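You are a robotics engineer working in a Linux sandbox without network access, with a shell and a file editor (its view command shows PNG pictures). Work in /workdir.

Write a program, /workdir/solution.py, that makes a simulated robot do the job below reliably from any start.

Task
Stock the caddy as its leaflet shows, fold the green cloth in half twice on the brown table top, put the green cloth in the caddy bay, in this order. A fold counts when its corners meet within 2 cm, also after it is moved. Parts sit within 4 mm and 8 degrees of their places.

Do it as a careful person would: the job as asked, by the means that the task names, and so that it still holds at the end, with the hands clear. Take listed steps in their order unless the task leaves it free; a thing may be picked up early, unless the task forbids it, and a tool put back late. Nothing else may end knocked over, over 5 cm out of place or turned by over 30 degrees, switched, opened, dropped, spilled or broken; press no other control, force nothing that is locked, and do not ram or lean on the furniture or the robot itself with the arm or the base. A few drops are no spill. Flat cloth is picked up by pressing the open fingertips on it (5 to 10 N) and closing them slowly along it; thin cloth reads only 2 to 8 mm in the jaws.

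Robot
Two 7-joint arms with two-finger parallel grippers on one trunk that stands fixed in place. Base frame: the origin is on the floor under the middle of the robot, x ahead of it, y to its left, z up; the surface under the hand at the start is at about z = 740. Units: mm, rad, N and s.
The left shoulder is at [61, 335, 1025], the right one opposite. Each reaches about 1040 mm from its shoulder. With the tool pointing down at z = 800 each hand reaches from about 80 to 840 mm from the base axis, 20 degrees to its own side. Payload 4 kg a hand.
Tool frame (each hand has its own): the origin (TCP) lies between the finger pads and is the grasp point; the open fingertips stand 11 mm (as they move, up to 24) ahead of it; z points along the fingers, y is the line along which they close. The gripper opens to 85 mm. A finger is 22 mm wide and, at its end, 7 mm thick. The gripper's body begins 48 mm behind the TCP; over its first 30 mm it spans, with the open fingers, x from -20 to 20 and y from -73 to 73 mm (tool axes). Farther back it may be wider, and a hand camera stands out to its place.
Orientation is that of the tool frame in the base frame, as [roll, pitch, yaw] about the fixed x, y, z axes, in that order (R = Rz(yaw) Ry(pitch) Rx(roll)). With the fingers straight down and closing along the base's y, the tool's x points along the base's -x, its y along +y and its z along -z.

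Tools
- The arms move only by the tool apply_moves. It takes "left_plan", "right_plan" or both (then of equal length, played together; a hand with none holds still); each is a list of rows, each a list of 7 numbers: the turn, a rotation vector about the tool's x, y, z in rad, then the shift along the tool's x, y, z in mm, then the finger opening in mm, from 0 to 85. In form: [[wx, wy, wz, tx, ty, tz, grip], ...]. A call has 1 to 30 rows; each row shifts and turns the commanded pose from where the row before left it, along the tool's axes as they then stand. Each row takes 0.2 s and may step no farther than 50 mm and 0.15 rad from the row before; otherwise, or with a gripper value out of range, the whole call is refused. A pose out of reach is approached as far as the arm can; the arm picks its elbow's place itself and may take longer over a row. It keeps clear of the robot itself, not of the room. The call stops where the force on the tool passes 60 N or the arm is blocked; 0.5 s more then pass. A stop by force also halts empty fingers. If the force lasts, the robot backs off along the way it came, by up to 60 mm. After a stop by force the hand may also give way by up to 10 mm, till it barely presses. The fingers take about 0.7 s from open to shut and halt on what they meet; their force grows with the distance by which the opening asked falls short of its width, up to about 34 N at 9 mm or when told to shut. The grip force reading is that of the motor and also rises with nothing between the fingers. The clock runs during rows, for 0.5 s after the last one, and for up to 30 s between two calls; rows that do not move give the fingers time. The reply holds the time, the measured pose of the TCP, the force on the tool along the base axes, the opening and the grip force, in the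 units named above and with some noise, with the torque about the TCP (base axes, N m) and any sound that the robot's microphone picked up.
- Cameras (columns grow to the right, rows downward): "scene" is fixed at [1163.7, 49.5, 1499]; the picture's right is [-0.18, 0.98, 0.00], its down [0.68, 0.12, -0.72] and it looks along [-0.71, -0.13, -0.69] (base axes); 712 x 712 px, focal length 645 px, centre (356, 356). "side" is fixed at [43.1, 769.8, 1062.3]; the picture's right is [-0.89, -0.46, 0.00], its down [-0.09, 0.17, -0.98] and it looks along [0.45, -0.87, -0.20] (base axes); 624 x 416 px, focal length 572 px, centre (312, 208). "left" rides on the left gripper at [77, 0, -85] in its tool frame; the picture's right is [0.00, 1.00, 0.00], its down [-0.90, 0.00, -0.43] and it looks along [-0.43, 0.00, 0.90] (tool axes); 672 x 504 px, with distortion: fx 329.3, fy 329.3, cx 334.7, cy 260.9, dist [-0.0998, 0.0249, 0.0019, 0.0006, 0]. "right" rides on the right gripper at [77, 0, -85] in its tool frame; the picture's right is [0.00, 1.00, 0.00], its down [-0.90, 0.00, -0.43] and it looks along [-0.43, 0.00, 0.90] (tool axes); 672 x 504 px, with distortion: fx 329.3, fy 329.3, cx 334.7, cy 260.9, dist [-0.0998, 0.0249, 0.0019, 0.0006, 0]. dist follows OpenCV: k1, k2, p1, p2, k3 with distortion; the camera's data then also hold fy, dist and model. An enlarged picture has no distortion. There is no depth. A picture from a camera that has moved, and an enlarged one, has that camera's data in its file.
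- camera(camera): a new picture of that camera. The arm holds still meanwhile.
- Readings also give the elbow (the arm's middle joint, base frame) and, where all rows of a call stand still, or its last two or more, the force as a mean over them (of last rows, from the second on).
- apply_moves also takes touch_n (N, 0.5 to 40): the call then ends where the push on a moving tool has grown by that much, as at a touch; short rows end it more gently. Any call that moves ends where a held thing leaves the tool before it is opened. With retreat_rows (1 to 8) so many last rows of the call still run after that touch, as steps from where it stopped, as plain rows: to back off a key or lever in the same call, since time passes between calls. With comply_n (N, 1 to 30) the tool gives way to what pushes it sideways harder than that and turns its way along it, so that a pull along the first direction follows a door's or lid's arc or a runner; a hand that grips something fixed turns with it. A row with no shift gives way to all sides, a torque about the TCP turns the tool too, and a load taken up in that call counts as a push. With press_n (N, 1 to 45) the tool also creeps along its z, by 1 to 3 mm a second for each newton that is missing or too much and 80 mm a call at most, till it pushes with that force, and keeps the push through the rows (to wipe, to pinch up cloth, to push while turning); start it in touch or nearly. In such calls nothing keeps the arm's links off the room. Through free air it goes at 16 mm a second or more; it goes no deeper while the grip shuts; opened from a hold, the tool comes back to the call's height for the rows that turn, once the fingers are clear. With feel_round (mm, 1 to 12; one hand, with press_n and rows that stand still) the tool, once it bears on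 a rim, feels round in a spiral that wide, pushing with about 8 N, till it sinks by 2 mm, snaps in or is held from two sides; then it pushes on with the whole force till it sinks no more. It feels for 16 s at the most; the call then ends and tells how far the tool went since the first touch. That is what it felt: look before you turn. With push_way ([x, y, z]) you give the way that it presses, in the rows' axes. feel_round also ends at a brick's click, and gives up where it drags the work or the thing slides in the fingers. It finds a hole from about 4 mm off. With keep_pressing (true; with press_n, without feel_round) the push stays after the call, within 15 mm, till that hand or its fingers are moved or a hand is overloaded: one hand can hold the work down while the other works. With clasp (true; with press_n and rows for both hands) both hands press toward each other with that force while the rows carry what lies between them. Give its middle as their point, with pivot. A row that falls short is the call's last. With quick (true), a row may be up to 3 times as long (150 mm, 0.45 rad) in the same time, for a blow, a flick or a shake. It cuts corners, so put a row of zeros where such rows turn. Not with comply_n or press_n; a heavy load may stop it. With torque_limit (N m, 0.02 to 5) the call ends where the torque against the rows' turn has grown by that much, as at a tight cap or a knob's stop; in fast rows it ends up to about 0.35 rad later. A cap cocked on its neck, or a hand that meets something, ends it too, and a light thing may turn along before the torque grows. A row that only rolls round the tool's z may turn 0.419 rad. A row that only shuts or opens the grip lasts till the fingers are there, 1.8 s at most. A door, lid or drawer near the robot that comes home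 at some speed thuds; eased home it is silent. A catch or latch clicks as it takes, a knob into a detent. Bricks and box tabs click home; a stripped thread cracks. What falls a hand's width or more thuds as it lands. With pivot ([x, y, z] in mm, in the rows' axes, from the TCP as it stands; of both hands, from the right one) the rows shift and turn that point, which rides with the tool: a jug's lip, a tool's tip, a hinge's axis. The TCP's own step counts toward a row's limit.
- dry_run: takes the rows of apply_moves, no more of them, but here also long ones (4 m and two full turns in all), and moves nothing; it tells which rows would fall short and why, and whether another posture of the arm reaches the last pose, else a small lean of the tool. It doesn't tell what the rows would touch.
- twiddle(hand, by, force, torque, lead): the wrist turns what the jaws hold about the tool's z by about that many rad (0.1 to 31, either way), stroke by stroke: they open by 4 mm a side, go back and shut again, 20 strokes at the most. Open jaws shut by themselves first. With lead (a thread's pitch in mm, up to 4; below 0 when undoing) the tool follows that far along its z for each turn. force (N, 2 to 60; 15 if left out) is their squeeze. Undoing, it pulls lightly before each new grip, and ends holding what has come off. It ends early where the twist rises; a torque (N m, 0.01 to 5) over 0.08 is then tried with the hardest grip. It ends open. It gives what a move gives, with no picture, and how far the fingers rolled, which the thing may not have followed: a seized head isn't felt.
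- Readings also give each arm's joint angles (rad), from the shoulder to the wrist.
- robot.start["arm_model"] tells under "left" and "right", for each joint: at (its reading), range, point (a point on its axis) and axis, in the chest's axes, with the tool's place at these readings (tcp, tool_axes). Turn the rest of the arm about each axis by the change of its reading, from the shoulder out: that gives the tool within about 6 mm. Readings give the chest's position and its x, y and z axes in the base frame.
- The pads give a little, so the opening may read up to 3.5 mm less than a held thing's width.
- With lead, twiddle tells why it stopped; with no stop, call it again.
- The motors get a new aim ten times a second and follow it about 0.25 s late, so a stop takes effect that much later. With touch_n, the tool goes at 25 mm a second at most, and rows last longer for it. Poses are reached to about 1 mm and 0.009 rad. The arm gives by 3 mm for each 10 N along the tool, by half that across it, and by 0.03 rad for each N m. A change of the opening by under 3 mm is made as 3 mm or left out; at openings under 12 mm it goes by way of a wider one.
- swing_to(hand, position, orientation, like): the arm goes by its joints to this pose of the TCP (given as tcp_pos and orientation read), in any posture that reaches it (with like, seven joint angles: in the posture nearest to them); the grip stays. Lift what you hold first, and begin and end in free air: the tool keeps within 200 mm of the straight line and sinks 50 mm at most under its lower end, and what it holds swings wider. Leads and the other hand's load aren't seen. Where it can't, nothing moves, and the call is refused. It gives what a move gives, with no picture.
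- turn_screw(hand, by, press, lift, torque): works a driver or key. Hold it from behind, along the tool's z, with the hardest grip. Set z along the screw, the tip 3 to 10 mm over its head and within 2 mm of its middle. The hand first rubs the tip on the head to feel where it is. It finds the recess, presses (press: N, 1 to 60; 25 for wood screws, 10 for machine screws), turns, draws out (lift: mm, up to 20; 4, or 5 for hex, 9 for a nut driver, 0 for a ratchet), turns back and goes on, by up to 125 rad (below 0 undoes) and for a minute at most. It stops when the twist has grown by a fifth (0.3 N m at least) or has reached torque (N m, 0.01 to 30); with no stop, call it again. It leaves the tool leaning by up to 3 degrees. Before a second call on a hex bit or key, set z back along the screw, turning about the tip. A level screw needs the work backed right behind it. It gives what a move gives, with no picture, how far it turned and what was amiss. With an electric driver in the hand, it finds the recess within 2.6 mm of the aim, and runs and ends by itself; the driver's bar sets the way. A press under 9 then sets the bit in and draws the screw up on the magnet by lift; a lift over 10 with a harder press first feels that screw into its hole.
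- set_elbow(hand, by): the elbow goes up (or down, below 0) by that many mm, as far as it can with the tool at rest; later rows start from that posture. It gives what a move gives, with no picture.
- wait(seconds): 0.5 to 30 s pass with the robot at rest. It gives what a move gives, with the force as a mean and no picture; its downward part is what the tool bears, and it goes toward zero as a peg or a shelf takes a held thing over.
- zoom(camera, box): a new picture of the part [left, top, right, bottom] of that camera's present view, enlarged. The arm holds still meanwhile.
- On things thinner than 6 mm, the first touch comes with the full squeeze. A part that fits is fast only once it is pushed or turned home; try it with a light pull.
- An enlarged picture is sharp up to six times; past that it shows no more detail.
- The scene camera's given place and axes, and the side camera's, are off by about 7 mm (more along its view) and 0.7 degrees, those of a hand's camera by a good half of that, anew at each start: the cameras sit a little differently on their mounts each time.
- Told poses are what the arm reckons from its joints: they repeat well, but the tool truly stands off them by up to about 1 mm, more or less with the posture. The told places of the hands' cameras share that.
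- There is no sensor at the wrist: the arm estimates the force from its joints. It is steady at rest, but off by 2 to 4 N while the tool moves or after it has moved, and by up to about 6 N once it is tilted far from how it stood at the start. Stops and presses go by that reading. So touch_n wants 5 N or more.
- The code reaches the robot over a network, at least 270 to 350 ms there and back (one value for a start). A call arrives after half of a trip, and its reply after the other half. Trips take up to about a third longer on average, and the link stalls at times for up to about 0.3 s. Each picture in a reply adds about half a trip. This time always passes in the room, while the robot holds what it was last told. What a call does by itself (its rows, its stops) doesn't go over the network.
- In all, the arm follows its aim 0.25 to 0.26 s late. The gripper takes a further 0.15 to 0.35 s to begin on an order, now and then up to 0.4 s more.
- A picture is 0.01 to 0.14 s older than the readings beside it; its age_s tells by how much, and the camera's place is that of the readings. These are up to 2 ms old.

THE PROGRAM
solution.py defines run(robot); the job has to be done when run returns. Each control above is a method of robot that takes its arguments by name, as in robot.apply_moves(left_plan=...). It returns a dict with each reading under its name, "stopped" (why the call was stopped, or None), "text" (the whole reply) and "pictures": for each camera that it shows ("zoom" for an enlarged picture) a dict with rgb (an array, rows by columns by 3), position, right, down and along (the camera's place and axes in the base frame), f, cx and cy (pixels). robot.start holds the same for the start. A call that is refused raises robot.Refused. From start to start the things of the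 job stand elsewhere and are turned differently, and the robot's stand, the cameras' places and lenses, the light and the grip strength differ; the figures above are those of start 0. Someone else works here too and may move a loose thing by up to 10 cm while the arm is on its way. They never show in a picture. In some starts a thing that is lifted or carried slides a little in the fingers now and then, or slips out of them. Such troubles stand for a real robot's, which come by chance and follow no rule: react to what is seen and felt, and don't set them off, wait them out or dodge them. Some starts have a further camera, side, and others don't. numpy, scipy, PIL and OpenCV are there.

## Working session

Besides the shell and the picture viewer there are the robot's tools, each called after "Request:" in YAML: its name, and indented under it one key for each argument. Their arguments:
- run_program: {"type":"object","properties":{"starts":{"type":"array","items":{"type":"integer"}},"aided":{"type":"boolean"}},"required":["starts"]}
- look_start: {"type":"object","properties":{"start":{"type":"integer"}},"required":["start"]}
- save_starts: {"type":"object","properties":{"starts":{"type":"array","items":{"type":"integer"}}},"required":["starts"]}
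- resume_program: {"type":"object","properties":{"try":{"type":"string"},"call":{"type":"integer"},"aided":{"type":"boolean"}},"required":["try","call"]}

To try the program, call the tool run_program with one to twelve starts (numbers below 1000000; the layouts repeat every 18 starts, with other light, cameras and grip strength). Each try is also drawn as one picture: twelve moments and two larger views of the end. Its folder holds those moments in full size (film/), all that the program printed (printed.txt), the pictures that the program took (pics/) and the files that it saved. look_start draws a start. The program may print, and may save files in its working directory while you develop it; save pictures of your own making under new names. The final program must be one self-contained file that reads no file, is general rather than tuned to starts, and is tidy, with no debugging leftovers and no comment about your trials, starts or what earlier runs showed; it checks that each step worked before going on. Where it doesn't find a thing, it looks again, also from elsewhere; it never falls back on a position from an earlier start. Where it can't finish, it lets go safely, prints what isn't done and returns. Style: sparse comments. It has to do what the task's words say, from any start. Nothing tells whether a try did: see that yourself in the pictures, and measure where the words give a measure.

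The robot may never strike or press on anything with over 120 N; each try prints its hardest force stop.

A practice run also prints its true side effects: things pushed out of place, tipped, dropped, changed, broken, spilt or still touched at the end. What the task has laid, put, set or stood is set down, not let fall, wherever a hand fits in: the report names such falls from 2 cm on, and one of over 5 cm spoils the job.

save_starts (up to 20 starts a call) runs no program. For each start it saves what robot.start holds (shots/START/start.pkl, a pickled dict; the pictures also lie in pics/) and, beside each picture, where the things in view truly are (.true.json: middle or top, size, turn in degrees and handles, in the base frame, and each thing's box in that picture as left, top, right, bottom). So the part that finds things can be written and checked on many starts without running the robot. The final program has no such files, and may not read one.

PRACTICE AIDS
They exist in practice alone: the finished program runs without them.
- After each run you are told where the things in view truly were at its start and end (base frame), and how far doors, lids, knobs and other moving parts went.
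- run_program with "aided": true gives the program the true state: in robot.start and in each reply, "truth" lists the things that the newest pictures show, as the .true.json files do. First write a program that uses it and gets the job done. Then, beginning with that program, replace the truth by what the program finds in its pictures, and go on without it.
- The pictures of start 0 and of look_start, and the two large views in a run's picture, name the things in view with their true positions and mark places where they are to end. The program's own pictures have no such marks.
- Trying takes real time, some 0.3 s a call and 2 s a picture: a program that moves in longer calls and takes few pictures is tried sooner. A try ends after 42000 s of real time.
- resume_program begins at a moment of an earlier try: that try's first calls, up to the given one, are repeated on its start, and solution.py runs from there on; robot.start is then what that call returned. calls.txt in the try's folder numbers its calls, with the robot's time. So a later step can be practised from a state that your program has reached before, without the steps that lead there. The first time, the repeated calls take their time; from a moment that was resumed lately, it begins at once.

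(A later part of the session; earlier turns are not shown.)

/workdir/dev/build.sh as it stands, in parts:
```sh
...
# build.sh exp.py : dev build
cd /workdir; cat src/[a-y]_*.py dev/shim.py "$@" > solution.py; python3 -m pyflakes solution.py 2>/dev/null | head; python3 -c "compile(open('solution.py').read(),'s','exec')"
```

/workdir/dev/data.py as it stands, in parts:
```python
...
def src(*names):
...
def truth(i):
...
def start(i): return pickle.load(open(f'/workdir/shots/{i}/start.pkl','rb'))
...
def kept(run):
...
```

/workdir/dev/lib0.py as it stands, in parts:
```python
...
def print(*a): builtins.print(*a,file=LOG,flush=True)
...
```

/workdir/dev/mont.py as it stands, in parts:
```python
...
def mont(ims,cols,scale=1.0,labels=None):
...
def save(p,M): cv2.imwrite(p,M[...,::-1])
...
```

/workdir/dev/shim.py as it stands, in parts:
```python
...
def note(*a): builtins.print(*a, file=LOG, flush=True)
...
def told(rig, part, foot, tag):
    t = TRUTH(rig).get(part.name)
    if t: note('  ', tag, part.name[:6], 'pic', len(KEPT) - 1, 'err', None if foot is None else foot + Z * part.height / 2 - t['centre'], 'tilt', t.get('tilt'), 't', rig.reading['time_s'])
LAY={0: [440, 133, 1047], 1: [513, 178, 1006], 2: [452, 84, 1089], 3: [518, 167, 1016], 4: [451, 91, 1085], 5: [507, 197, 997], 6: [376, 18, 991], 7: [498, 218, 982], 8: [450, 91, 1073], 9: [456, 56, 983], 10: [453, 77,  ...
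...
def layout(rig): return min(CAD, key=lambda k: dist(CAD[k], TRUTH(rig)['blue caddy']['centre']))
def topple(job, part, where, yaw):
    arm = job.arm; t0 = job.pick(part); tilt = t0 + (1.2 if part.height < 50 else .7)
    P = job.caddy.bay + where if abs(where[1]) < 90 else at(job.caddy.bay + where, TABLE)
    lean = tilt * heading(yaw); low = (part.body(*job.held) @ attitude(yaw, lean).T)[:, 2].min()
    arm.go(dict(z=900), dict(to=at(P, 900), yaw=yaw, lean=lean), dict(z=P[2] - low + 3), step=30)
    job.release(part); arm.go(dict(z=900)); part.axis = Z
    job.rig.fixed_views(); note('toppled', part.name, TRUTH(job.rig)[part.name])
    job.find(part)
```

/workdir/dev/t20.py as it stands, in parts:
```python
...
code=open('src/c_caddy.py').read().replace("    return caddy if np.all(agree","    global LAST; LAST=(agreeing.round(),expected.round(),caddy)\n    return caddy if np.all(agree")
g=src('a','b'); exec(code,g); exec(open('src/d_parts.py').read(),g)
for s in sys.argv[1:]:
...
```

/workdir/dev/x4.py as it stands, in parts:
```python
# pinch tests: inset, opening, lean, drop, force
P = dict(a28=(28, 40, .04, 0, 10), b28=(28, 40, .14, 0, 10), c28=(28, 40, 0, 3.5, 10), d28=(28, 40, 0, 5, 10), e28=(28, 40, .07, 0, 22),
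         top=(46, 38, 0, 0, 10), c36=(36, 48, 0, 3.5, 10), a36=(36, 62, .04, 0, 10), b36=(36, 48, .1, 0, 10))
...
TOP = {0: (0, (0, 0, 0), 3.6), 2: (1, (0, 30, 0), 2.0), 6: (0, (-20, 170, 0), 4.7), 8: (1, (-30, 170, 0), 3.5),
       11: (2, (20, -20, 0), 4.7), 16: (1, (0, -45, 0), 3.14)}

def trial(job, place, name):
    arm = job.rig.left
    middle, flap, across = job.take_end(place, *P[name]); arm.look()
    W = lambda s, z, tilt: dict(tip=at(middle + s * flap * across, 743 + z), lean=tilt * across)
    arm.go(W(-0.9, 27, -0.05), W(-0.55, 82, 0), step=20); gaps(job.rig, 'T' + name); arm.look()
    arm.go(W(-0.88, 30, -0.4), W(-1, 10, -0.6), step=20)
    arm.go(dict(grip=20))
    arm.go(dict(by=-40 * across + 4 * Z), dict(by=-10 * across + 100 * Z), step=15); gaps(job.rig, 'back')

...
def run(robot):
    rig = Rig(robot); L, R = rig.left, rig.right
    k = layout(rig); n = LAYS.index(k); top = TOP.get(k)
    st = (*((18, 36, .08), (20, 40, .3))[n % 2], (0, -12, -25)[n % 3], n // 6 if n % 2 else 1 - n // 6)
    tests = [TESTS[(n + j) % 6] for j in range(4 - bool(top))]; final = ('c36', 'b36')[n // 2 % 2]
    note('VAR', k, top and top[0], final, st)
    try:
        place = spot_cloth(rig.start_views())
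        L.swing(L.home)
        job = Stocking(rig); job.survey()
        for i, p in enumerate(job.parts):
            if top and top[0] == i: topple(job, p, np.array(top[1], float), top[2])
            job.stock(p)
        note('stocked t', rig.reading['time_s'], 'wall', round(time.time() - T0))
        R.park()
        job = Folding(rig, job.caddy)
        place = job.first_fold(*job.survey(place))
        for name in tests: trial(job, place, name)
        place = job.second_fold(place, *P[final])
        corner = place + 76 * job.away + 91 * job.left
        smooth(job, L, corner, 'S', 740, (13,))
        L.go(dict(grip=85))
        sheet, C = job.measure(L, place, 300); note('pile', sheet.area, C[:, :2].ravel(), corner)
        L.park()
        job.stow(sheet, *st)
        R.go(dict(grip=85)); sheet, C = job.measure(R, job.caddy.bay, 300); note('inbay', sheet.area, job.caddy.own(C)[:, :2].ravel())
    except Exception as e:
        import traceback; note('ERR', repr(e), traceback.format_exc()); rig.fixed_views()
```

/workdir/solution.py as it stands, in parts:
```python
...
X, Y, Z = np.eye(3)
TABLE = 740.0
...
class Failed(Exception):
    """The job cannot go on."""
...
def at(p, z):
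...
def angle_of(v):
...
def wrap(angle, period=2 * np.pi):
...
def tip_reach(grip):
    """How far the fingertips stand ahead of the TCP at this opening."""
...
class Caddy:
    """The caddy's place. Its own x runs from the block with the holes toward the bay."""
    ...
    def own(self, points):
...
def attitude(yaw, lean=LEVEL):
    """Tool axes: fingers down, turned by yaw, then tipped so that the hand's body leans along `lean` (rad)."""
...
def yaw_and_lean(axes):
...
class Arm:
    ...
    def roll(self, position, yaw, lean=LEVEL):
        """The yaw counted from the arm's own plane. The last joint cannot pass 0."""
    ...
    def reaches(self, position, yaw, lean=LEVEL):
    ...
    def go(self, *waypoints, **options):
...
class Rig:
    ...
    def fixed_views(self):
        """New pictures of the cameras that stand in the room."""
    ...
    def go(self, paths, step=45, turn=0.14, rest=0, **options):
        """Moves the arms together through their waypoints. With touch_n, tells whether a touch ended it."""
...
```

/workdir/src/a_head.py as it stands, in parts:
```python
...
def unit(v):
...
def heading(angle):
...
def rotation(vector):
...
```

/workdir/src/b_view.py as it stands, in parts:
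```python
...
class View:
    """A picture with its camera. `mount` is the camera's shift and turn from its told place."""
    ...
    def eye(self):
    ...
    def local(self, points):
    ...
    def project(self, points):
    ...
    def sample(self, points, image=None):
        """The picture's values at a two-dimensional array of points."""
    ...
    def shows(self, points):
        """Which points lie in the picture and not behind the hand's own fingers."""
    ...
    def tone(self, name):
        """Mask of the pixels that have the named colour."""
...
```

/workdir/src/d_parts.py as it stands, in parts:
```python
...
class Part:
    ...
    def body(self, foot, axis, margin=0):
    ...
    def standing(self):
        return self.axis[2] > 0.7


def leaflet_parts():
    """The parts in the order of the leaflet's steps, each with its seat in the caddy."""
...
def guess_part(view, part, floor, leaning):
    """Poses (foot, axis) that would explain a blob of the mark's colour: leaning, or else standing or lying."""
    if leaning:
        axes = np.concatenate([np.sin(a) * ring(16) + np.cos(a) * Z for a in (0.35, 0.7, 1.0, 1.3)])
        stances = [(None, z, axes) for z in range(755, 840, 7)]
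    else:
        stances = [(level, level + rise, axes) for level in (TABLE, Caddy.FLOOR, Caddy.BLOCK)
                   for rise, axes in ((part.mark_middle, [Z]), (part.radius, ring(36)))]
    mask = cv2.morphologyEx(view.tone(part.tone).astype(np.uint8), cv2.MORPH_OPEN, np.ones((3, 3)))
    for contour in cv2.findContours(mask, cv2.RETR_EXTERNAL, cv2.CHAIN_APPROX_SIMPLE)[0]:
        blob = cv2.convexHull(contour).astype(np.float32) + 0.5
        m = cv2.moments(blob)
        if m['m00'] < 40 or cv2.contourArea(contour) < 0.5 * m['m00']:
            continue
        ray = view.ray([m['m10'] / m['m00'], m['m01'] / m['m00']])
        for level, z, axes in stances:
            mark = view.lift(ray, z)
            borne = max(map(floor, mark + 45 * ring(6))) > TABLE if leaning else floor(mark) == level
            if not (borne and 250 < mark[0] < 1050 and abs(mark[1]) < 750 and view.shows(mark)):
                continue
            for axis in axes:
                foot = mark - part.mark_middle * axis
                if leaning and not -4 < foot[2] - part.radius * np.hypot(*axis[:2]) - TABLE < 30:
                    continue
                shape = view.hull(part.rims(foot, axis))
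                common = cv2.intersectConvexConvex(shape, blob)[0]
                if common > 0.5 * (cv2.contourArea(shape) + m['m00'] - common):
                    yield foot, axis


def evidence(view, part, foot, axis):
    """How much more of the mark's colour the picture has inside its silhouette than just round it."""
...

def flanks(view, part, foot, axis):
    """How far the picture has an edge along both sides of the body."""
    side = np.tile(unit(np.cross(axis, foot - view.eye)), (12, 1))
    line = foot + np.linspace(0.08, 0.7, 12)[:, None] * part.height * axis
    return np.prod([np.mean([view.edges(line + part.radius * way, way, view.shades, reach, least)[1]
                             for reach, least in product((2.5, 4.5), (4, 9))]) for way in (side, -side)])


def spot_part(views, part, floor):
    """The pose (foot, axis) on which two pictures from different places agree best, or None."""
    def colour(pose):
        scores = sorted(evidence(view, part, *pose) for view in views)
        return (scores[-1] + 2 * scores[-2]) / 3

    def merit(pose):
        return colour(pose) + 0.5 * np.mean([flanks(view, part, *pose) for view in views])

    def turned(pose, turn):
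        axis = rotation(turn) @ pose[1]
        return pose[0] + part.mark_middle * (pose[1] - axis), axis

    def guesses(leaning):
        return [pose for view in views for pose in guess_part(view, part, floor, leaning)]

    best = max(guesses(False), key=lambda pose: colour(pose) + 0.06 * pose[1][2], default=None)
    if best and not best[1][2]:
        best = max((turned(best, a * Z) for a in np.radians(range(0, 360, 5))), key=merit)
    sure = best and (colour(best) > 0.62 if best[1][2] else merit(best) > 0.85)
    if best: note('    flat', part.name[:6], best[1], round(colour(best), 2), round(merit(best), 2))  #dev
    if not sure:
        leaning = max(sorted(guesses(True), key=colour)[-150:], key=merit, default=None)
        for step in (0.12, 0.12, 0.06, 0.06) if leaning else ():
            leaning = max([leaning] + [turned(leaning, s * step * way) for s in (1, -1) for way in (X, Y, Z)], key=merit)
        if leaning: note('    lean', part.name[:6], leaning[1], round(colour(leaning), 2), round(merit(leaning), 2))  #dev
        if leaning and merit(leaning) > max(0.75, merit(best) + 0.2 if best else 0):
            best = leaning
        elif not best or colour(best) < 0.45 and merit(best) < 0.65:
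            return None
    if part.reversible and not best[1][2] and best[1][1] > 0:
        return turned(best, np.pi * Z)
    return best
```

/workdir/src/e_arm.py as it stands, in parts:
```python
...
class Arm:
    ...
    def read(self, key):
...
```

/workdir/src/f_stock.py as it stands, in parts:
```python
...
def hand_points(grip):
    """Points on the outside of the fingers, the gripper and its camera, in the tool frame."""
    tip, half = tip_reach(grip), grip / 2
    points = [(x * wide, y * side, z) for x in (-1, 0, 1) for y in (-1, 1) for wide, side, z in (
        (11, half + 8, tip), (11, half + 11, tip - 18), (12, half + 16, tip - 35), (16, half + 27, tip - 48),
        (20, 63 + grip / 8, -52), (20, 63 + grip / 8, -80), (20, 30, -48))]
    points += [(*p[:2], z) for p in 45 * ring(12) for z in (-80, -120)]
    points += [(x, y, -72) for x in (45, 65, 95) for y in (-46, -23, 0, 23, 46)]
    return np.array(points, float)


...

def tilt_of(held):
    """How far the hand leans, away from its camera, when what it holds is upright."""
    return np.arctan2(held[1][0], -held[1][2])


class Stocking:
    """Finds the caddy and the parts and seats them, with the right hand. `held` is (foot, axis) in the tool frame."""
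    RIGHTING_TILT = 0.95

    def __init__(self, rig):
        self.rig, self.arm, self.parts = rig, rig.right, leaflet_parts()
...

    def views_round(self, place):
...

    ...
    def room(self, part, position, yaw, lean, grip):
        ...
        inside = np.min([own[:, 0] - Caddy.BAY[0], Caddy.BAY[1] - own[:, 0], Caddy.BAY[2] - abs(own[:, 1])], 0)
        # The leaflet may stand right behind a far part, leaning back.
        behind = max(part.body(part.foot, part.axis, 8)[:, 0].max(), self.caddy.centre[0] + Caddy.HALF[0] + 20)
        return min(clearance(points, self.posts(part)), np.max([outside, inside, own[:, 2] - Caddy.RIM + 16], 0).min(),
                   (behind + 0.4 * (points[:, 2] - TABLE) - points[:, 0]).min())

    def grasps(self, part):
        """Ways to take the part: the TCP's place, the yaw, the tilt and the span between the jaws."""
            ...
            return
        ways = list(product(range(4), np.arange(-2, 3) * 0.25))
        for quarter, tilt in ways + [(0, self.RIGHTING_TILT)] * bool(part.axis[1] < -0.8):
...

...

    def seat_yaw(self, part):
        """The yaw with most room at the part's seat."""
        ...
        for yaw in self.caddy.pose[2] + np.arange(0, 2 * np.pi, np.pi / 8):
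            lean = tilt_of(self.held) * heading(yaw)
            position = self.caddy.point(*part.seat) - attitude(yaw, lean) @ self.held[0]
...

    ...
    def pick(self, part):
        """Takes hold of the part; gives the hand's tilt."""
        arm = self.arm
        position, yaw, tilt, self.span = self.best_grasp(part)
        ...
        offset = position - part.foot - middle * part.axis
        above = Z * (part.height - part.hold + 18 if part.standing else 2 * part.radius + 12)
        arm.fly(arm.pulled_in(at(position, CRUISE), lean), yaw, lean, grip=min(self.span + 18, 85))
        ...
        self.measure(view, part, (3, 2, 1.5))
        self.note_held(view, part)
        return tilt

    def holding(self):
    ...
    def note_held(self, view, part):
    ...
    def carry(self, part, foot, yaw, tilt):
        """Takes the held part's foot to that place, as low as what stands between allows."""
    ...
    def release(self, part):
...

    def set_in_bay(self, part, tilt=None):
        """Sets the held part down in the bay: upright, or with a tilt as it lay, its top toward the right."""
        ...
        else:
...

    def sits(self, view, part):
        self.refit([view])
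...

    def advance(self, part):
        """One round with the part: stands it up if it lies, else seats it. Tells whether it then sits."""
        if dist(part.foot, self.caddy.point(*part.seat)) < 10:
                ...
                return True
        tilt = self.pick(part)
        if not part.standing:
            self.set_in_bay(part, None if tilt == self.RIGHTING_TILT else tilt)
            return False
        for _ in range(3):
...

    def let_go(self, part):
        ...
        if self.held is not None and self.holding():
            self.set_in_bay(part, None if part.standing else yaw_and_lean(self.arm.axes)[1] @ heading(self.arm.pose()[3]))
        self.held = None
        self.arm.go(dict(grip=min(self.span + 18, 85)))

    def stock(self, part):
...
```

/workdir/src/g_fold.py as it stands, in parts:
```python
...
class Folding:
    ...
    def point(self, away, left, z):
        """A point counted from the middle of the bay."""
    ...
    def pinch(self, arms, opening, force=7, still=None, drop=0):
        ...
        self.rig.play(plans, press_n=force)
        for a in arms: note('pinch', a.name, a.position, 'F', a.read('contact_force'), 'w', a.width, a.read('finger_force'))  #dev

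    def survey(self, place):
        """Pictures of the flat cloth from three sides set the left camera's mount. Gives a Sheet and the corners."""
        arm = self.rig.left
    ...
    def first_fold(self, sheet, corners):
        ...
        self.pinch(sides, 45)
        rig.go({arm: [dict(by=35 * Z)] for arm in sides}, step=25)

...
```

View /workdir/dev/a.png

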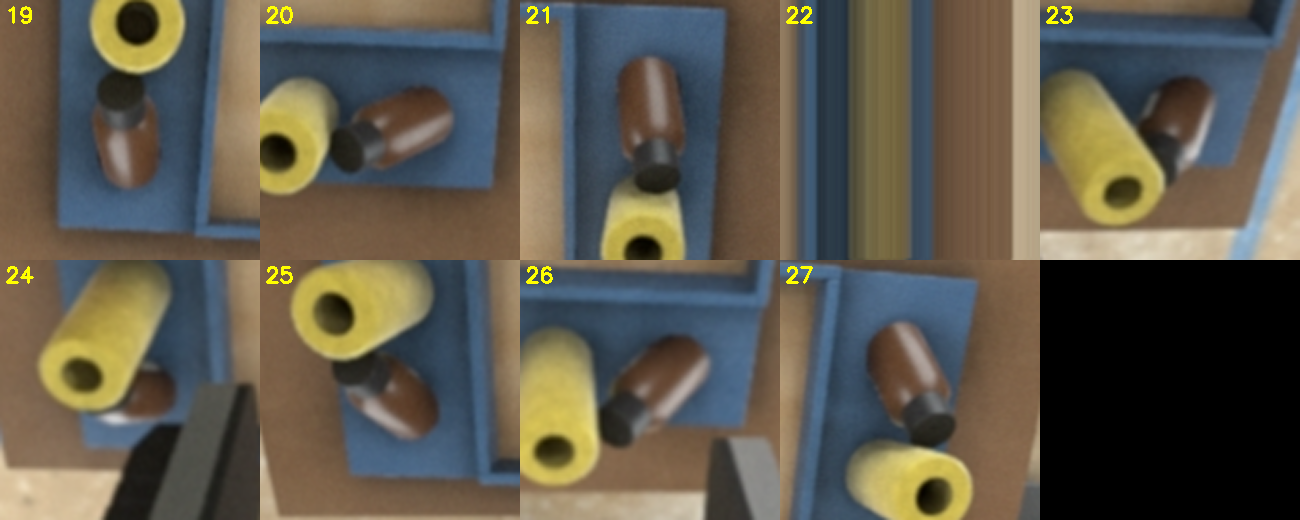

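```bash
cd /workdir; cat > dev/t25.py <<'E'
from data import *
g=src('a','b','c','d'); globals().update(g)
K=kept('013_start45'); p=leaflet_parts()[2]; I=[]
for i in (19,25):
    V=[View(k['pic'],k['mount'],k['width']) for k in K[i:i+3]]; c=np.array(K[i]['truth'][p.name]['centre'])
    for az in (100,110,120):
        ax=np.sin(.61)*heading(np.radians(az))+np.cos(.61)*Z; f=c-33*ax
        print(i,az,[round(evidence(v,p,f,ax),2) for v in V],[float(round(flanks(v,p,f,ax),2)) for v in V])
    for v in V:
        im=v.rgb.astype(np.uint8).copy(); im[v.tone('grey')>0]=(255,0,255); u=v.project(c); h=int(60*v.focal[0]/v.local(c)[2])
        I.append(cv2.resize(cv2.getRectSubPix(im,(2*h,2*h),tuple(u)),(200,200),interpolation=0))
save('a.png',mont(I,6,1))
E
cd dev; python3 t25.py
```

```text
19 100 [0.37, 0.37, 0.5] [1.0, 1.0, 0.98]
19 110 [0.33, 0.32, 0.46] [0.9, 0.9, 0.8]
19 120 [0.28, 0.27, 0.4] [0.8, 0.73, 0.72]
25 100 [0.39, 0.52, 0.48] [0.98, 0.45, 1.0]
25 110 [0.4, 0.51, 0.51] [0.88, 0.47, 0.9]
25 120 [0.34, 0.42, 0.47] [0.88, 0.5, 0.81]
```

View /workdir/dev/a.png

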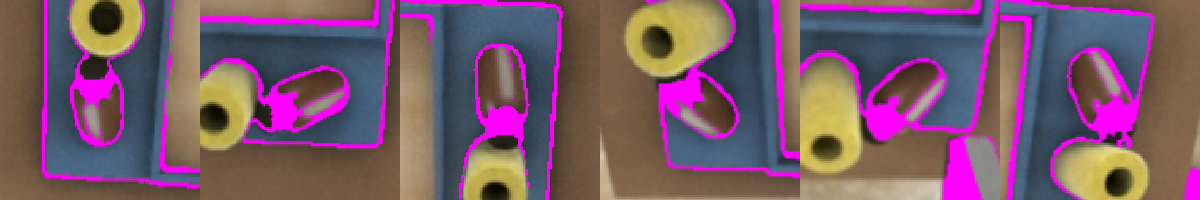

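```bash
cd /workdir; python3 - <<'E'
p='src/d_parts.py'; s=open(p).read()
a=s.index("def spot_part(")
s=s[:a]+'''def spot_part(views, part, floor):
    """The pose (foot, axis) on which two pictures from different places agree best, or None."""
    def colour(pose):
        scores = sorted(evidence(view, part, *pose) for view in views)
        return (scores[-1] + 2 * scores[-2]) / 3

    def merit(pose):
        return colour(pose) + np.mean([flanks(view, part, *pose) for view in views])

    def moved(pose, turn, shift=0):
        axis = rotation(turn) @ pose[1]
        return pose[0] + part.mark_middle * (pose[1] - axis) + shift, axis

    def guesses(leaning):
        return [pose for view in views for pose in guess_part(view, part, floor, leaning)]

    def polished(pose):
        for size, way in product((1, 1, 0.5, 0.5), np.eye(6) * np.repeat([0.12, 3], 3)):
            pose = max((moved(pose, k * way[:3], k * way[3:]) for k in (0, size, -size)), key=merit)
        return pose

    best = max(guesses(False), key=lambda pose: colour(pose) + 0.06 * pose[1][2], default=None)
    if best and not best[1][2]:
        best = max((moved(best, a * Z) for a in np.radians(range(0, 360, 5))), key=merit)
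    if best: note('    flat', part.name[:6], best[1], round(colour(best), 2), round(merit(best), 2))  #dev
    if not (best and (colour(best) > 0.62 if best[1][2] else merit(best) > 1.2)):
        likely = [pose for pose in sorted(guesses(True), key=colour)[-250:] if colour(pose) > 0.15]
        leaning = likely and polished(max(likely, key=merit))
        if leaning: note('    lean', part.name[:6], leaning[1], round(colour(leaning), 2), round(merit(leaning), 2))  #dev
        if leaning and merit(leaning) > 1.1 and 0.2 < leaning[1][2] < 0.96:
            return leaning
        if not best or colour(best) < 0.45 and merit(best) < 1.0:
            return None
    return moved(best, np.pi * Z) if part.reversible and best[1][1] > 0 else best
'''
open(p,'w').write(s)
E
cd dev; time timeout 560 python3 t22.py 013_start45 015_start72 015_start78 014_start54| sed -E 's/ +/ /g'
```

```text
013_start45 19 stain e [-2.7 10.88 10. ] tilt 35 yaw -160.0 z 785.0 ['flat [0. 0. 1.] 0.42 1.15', 'lean [ 0.08 -0.14 0.99] 0.46 1.24'] 3.5s
013_start45 25 stain e [-11.68 3.25 -6.02] tilt 35 yaw -160.0 z 785.0 ['flat [0. 0. 1.] 0.56 1.1', 'lean [0.33 0.22 0.92] 0.62 1.57'] 3.4s
015_start72 9 filler e [-4.15 1.01 2.25] tilt 88 yaw -61.0 z 770.0 ['flat [-0.87 -0.5 0. ] 0.36 0.98', 'lean [-0.89 -0.4 0.22] 0.56 1.22'] 1.1s
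real	0m24.494s
user	0m42.787s
sys	0m0.584s
```

```bash
cd /workdir; python3 - <<'E'
p='src/d_parts.py'; s=open(p).read()
a=s.index("def flanks("); b=s.index("def spot_part(")
s=s[:a]+'''def flanks(view, part, foot, axis):
    """How far the picture has an edge along both sides of the body, from 0 to 1."""
    side = unit(np.cross(axis, foot - view.eye))
    line = foot + np.linspace(0.08, 0.7, 12)[:, None] * part.height * axis
    share = 1.0
    for way in (side, -side):
        points = line[:, None] + (part.radius + np.linspace(-2.4, 2.4, 5))[:, None] * way
        shades = view.sample(points, view.shades)
        step = np.linalg.norm(shades[:, 2:] - shades[:, :-2], axis=-1).max(1)
        share *= np.mean(np.clip((step - 3) / 8, 0, 1) * view.shows(points[:, 2]))
    return float(share)


'''+s[b:]
s=s.replace("if common > 0.5 * (cv2","if common > (0.35 if leaning else 0.5) * (cv2")
s=s.replace("[pose for pose in sorted(guesses(True), key=colour)[-250:] if colour(pose) > 0.15]","[pose for pose in guesses(True) if colour(pose) > 0.15]")
s=s.replace("leaning = likely and polished(max(likely, key=merit))","leaning = max(map(polished, sorted(likely, key=merit)[-5:]), key=merit, default=None)")
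open(p,'w').write(s)
E
cd dev; python3 t25.py; time timeout 560 python3 t22.py 013_start45 015_start72 015_start78 014_start54 014_start64 014_start58| sed -E 's/ +/ /g'
```

```text
19 100 [0.37, 0.37, 0.5] [1.0, 1.0, 1.0]
19 110 [0.33, 0.32, 0.46] [0.89, 0.84, 0.76]
19 120 [0.28, 0.27, 0.4] [0.74, 0.69, 0.65]
25 100 [0.39, 0.52, 0.48] [1.0, 0.55, 1.0]
25 110 [0.4, 0.51, 0.51] [0.92, 0.5, 0.86]
25 120 [0.34, 0.42, 0.47] [0.85, 0.49, 0.77]
013_start45 19 stain e [-2.78 5.62 -2.58] tilt 35 yaw -160.0 z 785.0 ['flat [0. 0. 1.] 0.42 1.13', 'lean [0. 0.29 0.96] 0.46 1.46'] 4.2s
013_start45 25 stain e [-11.68 3.25 -6.02] tilt 35 yaw -160.0 z 785.0 ['flat [0. 0. 1.] 0.56 1.06', 'lean [0.33 0.22 0.92] 0.62 1.55'] 3.8s
015_start72 9 filler e None tilt 88 yaw -61.0 z 770.0 ['flat [-0.87 -0.5 0. ] 0.36 0.98', 'lean [-0.89 -0.42 0.17] 0.54 1.21'] 0.9s
real	0m24.077s
user	0m45.049s
sys	0m0.673s
```

```bash
cd /workdir; python3 - <<'E'
p='src/d_parts.py'; s=open(p).read()
s=s.replace("and 0.2 < leaning[1][2] < 0.96:","and leaning[1][2] < 0.96:")
s=s.replace("return self.axis[2] > 0.7","return self.axis[2] > 0.96")
s=s.replace("""            return leaning
        if not best or""","""            best = leaning
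        elif not best or""")
s=s.replace("if part.reversible and best[1][1] > 0 else best","if part.reversible and best[1][1] > 0 and best[1][2] < 0.1 else best")
open(p,'w').write(s)

p='src/f_stock.py'; s=open(p).read()
a=s.index("def tilt_of(held):"); b=s.index("class Stocking:")
s=s[:a]+'''def upright_tilt(axis):
    """How far the hand leans, away from its camera, when a part with this axis in the tool frame is upright."""
    return np.arctan2(axis[0], -axis[2])


def resting_tilt(axis):
    """The tilt at which the hand sets such a part down: upright if it can lean that far, else lying."""
    if abs(axis[1]) > 0.7:
        return 0.0
    tilt = upright_tilt(axis)
    return tilt if abs(tilt) < 0.7 else wrap(tilt + np.pi / 2, np.pi)


'''+s[b:]
s=s.replace("tilt_of(self.held)","upright_tilt(self.held[1])").replace("tilt_of(held)","upright_tilt(held[1])")
s=s.replace("""    RIGHTING_TILT = 0.95
""","")
s=s.replace("""        (11, half + 8, tip), (11, half + 11""","""        (11, half, tip), (11, half + 8, tip), (11, half + 11""")
s=s.replace("""        # The leaflet may stand""","""        above = 2 * (own[:, 2] - np.where(own[:, 0] < Caddy.BAY[0] - 8, Caddy.BLOCK, Caddy.RIM))
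        # The leaflet may stand""").replace("np.max([outside, inside, own[:, 2] - Caddy.RIM + 16], 0)","np.max([outside, inside, above], 0)")
a=s.index("        ways = list(product(range(4)"); b=s.index("    def seat_yaw(")
s=s[:a]+'''        ways = list(product(range(0, 4, 1 if part.axis[2] < 0.25 else 2), np.arange(-2, 3) * 0.25))
        # To stand a lying part up the hand leans far over its top, and there is room for that only toward the right.
        for quarter, tilt in ways + [(0, 0.95)] * bool(part.axis[1] < -0.8):
            yaw, span = angle_of(part.axis) + quarter * np.pi / 2, part.height if quarter % 2 else across
            along = attitude(yaw, tilt * heading(yaw))[:, 2]
            tip = part.foot + part.axis * part.height / 2 + 8 * along
            tip[2] = max(tip[2], part.body(part.foot, part.axis)[:, 2].min() + 5 + 11 * np.sin(abs(tilt)))
            yield tip - tip_reach(span) * along, yaw, tilt, span

    def best_grasp(self, part):
        """The one with most room. The hand leans only as far as the reach asks, or to stand the part up."""
        options = []
        for position, yaw, tilt, span in self.grasps(part):
            lean = tilt * heading(yaw)
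            axis = part.axis @ attitude(yaw, lean)
            if self.arm.reaches(position + 60 * Z, yaw, lean) and -0.65 < resting_tilt(axis) < 0.9:
                room = self.room(part, position, yaw, lean, min(span + 18, 85))
                stands = -axis[2] > 0.78 and room > 4
                turn = abs(self.arm.roll(position, yaw, lean) - np.pi)
                merit = min(room, 22) + 40 * stands - 25 * abs(tilt) - 12 * (span == part.height) - turn
                options.append((merit, position, yaw, tilt, span))
        if not options:
            raise Failed(f'the {part.name} is out of reach')
        note('  grasp merit', round(max(o[0] for o in options)))  #dev
        return max(options, key=lambda o: o[0])[1:]

'''+s[b:]
s=s.replace('''        """Takes hold of the part; gives the hand's tilt."""\n''','')
s=s.replace("above = Z * (part.height - part.hold + 18 if part.standing else 2 * part.radius + 12)",
            "above = Z * (part.body(part.foot, part.axis)[:, 2].max() + 18 + tip_reach(self.span) - position[2])")
s=s.replace("""        self.note_held(view, part)
        return tilt
""","""        self.note_held(view, part)
""")
a=s.index("    def set_in_bay("); b=s.index("    def sits(")
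s=s[:a]+'''    def set_in_bay(self, part):
        """Sets the held part down in the bay: upright if it can be, else lying with its top toward the right."""
        middle, tilt = self.caddy.bay, resting_tilt(self.held[1])
        axes = {yaw: attitude(yaw, tilt * heading(yaw)) @ self.held[1] for yaw in np.pi * np.array([1.5, 1.25, 1, 0.75, 0.5])}
        yaw = min(axes, key=lambda a: (not self.arm.reaches(middle + 90 * Z, a, tilt * heading(a)), round(2 * axes[a][1])))
        foot = middle - at(part.height / 2 * axes[yaw], part.body(np.zeros(3), axes[yaw])[:, 2].min())
        self.carry(part, foot + 40 * Z, yaw, tilt)
        self.arm.go(dict(by=-20 * Z))
        self.arm.go(dict(by=-24 * Z), touch_n=7, step=4)
        self.release(part)

'''+s[b:]
s=s.replace('''stands it up if it lies, else seats it''','''stands it up if it has fallen over, else seats it''')
s=s.replace("""        tilt = self.pick(part)
        if not part.standing:
            self.set_in_bay(part, None if tilt == self.RIGHTING_TILT else tilt)
""","""        self.pick(part)
        if not part.standing:
            self.set_in_bay(part)
""")
s=s.replace("""            self.set_in_bay(part, None if part.standing else yaw_and_lean(self.arm.axes)[1] @ heading(self.arm.pose()[3]))
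""","""            self.set_in_bay(part)
""")
open(p,'w').write(s)

p='src/g_fold.py'; s=open(p).read()
s=s.replace("""a.width, a.read('finger_force'))  #dev
""","""a.width, a.read('finger_force'))  #dev
        self.rig.play({arm: [[0, 0, 0, 0, 0, -force, 0]] for arm in arms})
        for a in arms: note('  eased', a.position, a.read('contact_force'))  #dev
""")
s=s.replace("rig.go({arm: [dict(by=35 * Z)] for arm in sides}, step=25)","rig.go({arm: [dict(by=28 * Z)] for arm in sides}, step=25)")
open(p,'w').write(s)

p='dev/x4.py'; s=open(p).read()
a=s.index("P = dict("); b=s.index("def trial")
s=s[:a]+'''P = dict(e28=(28, 40, .07, 0, 22), f28=(28, 40, .07, 0, 15), g28=(28, 40, .03, 0, 22), h28=(28, 40, 0, 3.5, 20), i22=(22, 34, .08, 0, 22),
         top=(46, 38, 0, 0, 20), e36=(36, 48, .06, 0, 20), e42=(42, 54, .05, 0, 15))
TESTS = ['e28', 'f28', 'g28', 'h28', 'i22', 'top']
LAYS = [0, 2, 4, 6, 8, 10, 11, 16, 3, 5, 14, 9]
DROP = dict(at=None)
_play = Rig.play
def play(self, plans, **options):
    import inspect
    if DROP['at'] is not None and 'carry' in [f.function for f in inspect.stack()[:5]]:
        rows = plans[self.right]; k = min(len(rows) - 1, int(DROP['at'] * len(rows))); DROP['at'] = None
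        plans = {self.right: rows[:k] + [[*r[:6], min(85, r[6] + 30)] for r in rows[k:]]}; note('DROP at row', k, 'of', len(rows))
    return _play(self, plans, **options)
Rig.play = play

'''+s[b:]
s=s.replace("arm.go(W(-0.88, 30, -0.4), W(-1, 10, -0.6), step=20)","arm.go(W(-0.9, 27, -0.05), W(-1.02, 6, -0.05), step=20)")
s=s.replace("arm.go(dict(by=-40 * across + 4 * Z), dict(by=-10 * across + 100 * Z), step=15)","arm.go(dict(by=-45 * across + 3 * Z), dict(by=60 * Z), step=15)")
s=s.replace("; top = TOP.get(k)","; drops = {(n + j) % 3: (.35, .5, .62, .74)[(n // 3 + j) % 4] for j in (0, 1)[:1 + n % 2]}")
s=s.replace("range(4 - bool(top))]; final = ('c36', 'b36')","range(3)]; final = ('e36', 'e42')")
s=s.replace("note('VAR', k, top and top[0], final, st)","note('VAR', k, drops, final, st)")
s=s.replace("""            if top and top[0] == i: topple(job, p, np.array(top[1], float), top[2])
            job.stock(p)
""","""            DROP['at'] = drops.get(i)
            try: job.stock(p)
            except Failed as e:
                import traceback; note('ERR', repr(e), traceback.format_exc()); rig.fixed_views()
""")
open(p,'w').write(s)
p='dev/shim.py'; s=open(p).read()
s=s[:s.index("def topple(")]
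s=s.replace("foot + Z * part.height / 2 - t['centre']","foot + part.axis * part.height / 2 - t['centre']")
open(p,'w').write(s)
E
dev/build.sh dev/x4.py; grep -n "tilt_of\|RIGHTING" solution.py; cat > dev/t26.py <<'E'
from data import *
g=src(); g['note']=lambda *a:None; globals().update(g)
class Rb: pass
for i in range(18):
    r=Rb(); r.start=start(i); rig=Rig(r); J=Stocking(rig); T=truth(i); c=T['blue caddy']; J.caddy=Caddy(*c['centre'][:2],np.radians(c['yaw']+90))
    for p in J.parts: p.foot=at(T[p.name]['centre'],TABLE) if p.name in T else None
    out=[]
    for p in J.parts:
        if p.foot is None: continue
        pos,yaw,tilt,span=J.best_grasp(p); ax=attitude(yaw,tilt*heading(yaw)); J.held=((p.foot-pos)@ax,Z@ax); J.span=span
        r0=J.room(p,pos,yaw,tilt*heading(yaw),span+18)
        y=J.seat_yaw(p); lean=upright_tilt(J.held[1])*heading(y); P=J.caddy.point(*p.seat)-attitude(y,lean)@J.held[0]
        out.append('t%.2f r%.0f | y%.0f r%.0f'%(tilt,r0,np.degrees(wrap(y-J.caddy.pose[2])),J.room(p,P,y,lean,2*p.radius+14))); p.foot=J.caddy.point(*p.seat); p.seated=True
    print(i,*out,sep='    ')
E
cd dev; python3 t26.py
```

```text
0    t-0.15 r15 | y-157 r13    t0.00 r25 | y-180 r16    t0.00 r22 | y-90 r19
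1    t0.00 r38 | y157 r11    t0.15 r40 | y-180 r16    t0.00 r61 | y-90 r19
2    t0.00 r34 | y135 r8    t0.00 r24 | y-135 r16    t0.00 r56 | y-90 r19
3    t0.00 r41 | y-157 r11    t0.30 r22 | y-90 r16    t0.00 r33 | y-90 r19
4    t0.00 r17 | y157 r11    t0.00 r27 | y-180 r16    t0.00 r57 | y-90 r19
5    t0.00 r34 | y157 r11    t0.00 r49 | y-157 r16    t0.15 r40 | y-113 r19
6    t0.00 r45 | y157 r11    t0.00 r28 | y-180 r16    t0.00 r26 | y-90 r19
7    t0.00 r42 | y157 r11    t0.30 r22 | y-157 r16    t0.00 r27 | y-90 r19
8    t0.00 r25 | y157 r11    t0.00 r36 | y-180 r16    t0.00 r25 | y-90 r19
9    t0.30 r21 | y135 r21    t0.00 r61 | y-180 r16    t0.00 r63 | y-90 r19
10    t0.00 r23 | y157 r11    t0.00 r69 | y-180 r16    t0.00 r47 | y-90 r19
11    t0.00 r20 | y157 r11    t0.00 r33 | y-180 r16    t0.00 r24 | y-90 r19
12    t0.00 r37 | y157 r11    t0.00 r36 | y-180 r16    t0.00 r28 | y-90 r19
13    t0.00 r16 | y157 r11    t0.00 r58 | y-180 r16    t0.00 r26 | y-90 r19
14    t0.00 r25 | y157 r11    t0.45 r29 | y-180 r16    t0.00 r24 | y-90 r19
15    t0.00 r31 | y135 r8    t0.00 r49 | y157 r16    t0.15 r23 | y-113 r19
16    t0.00 r23 | y157 r11    t0.30 r14 | y-180 r16    t0.00 r14 | y-90 r19
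17    t0.00 r26 | y157 r11    t0.00 r64 | y-180 r16    t0.00 r29 | y-90 r19
```

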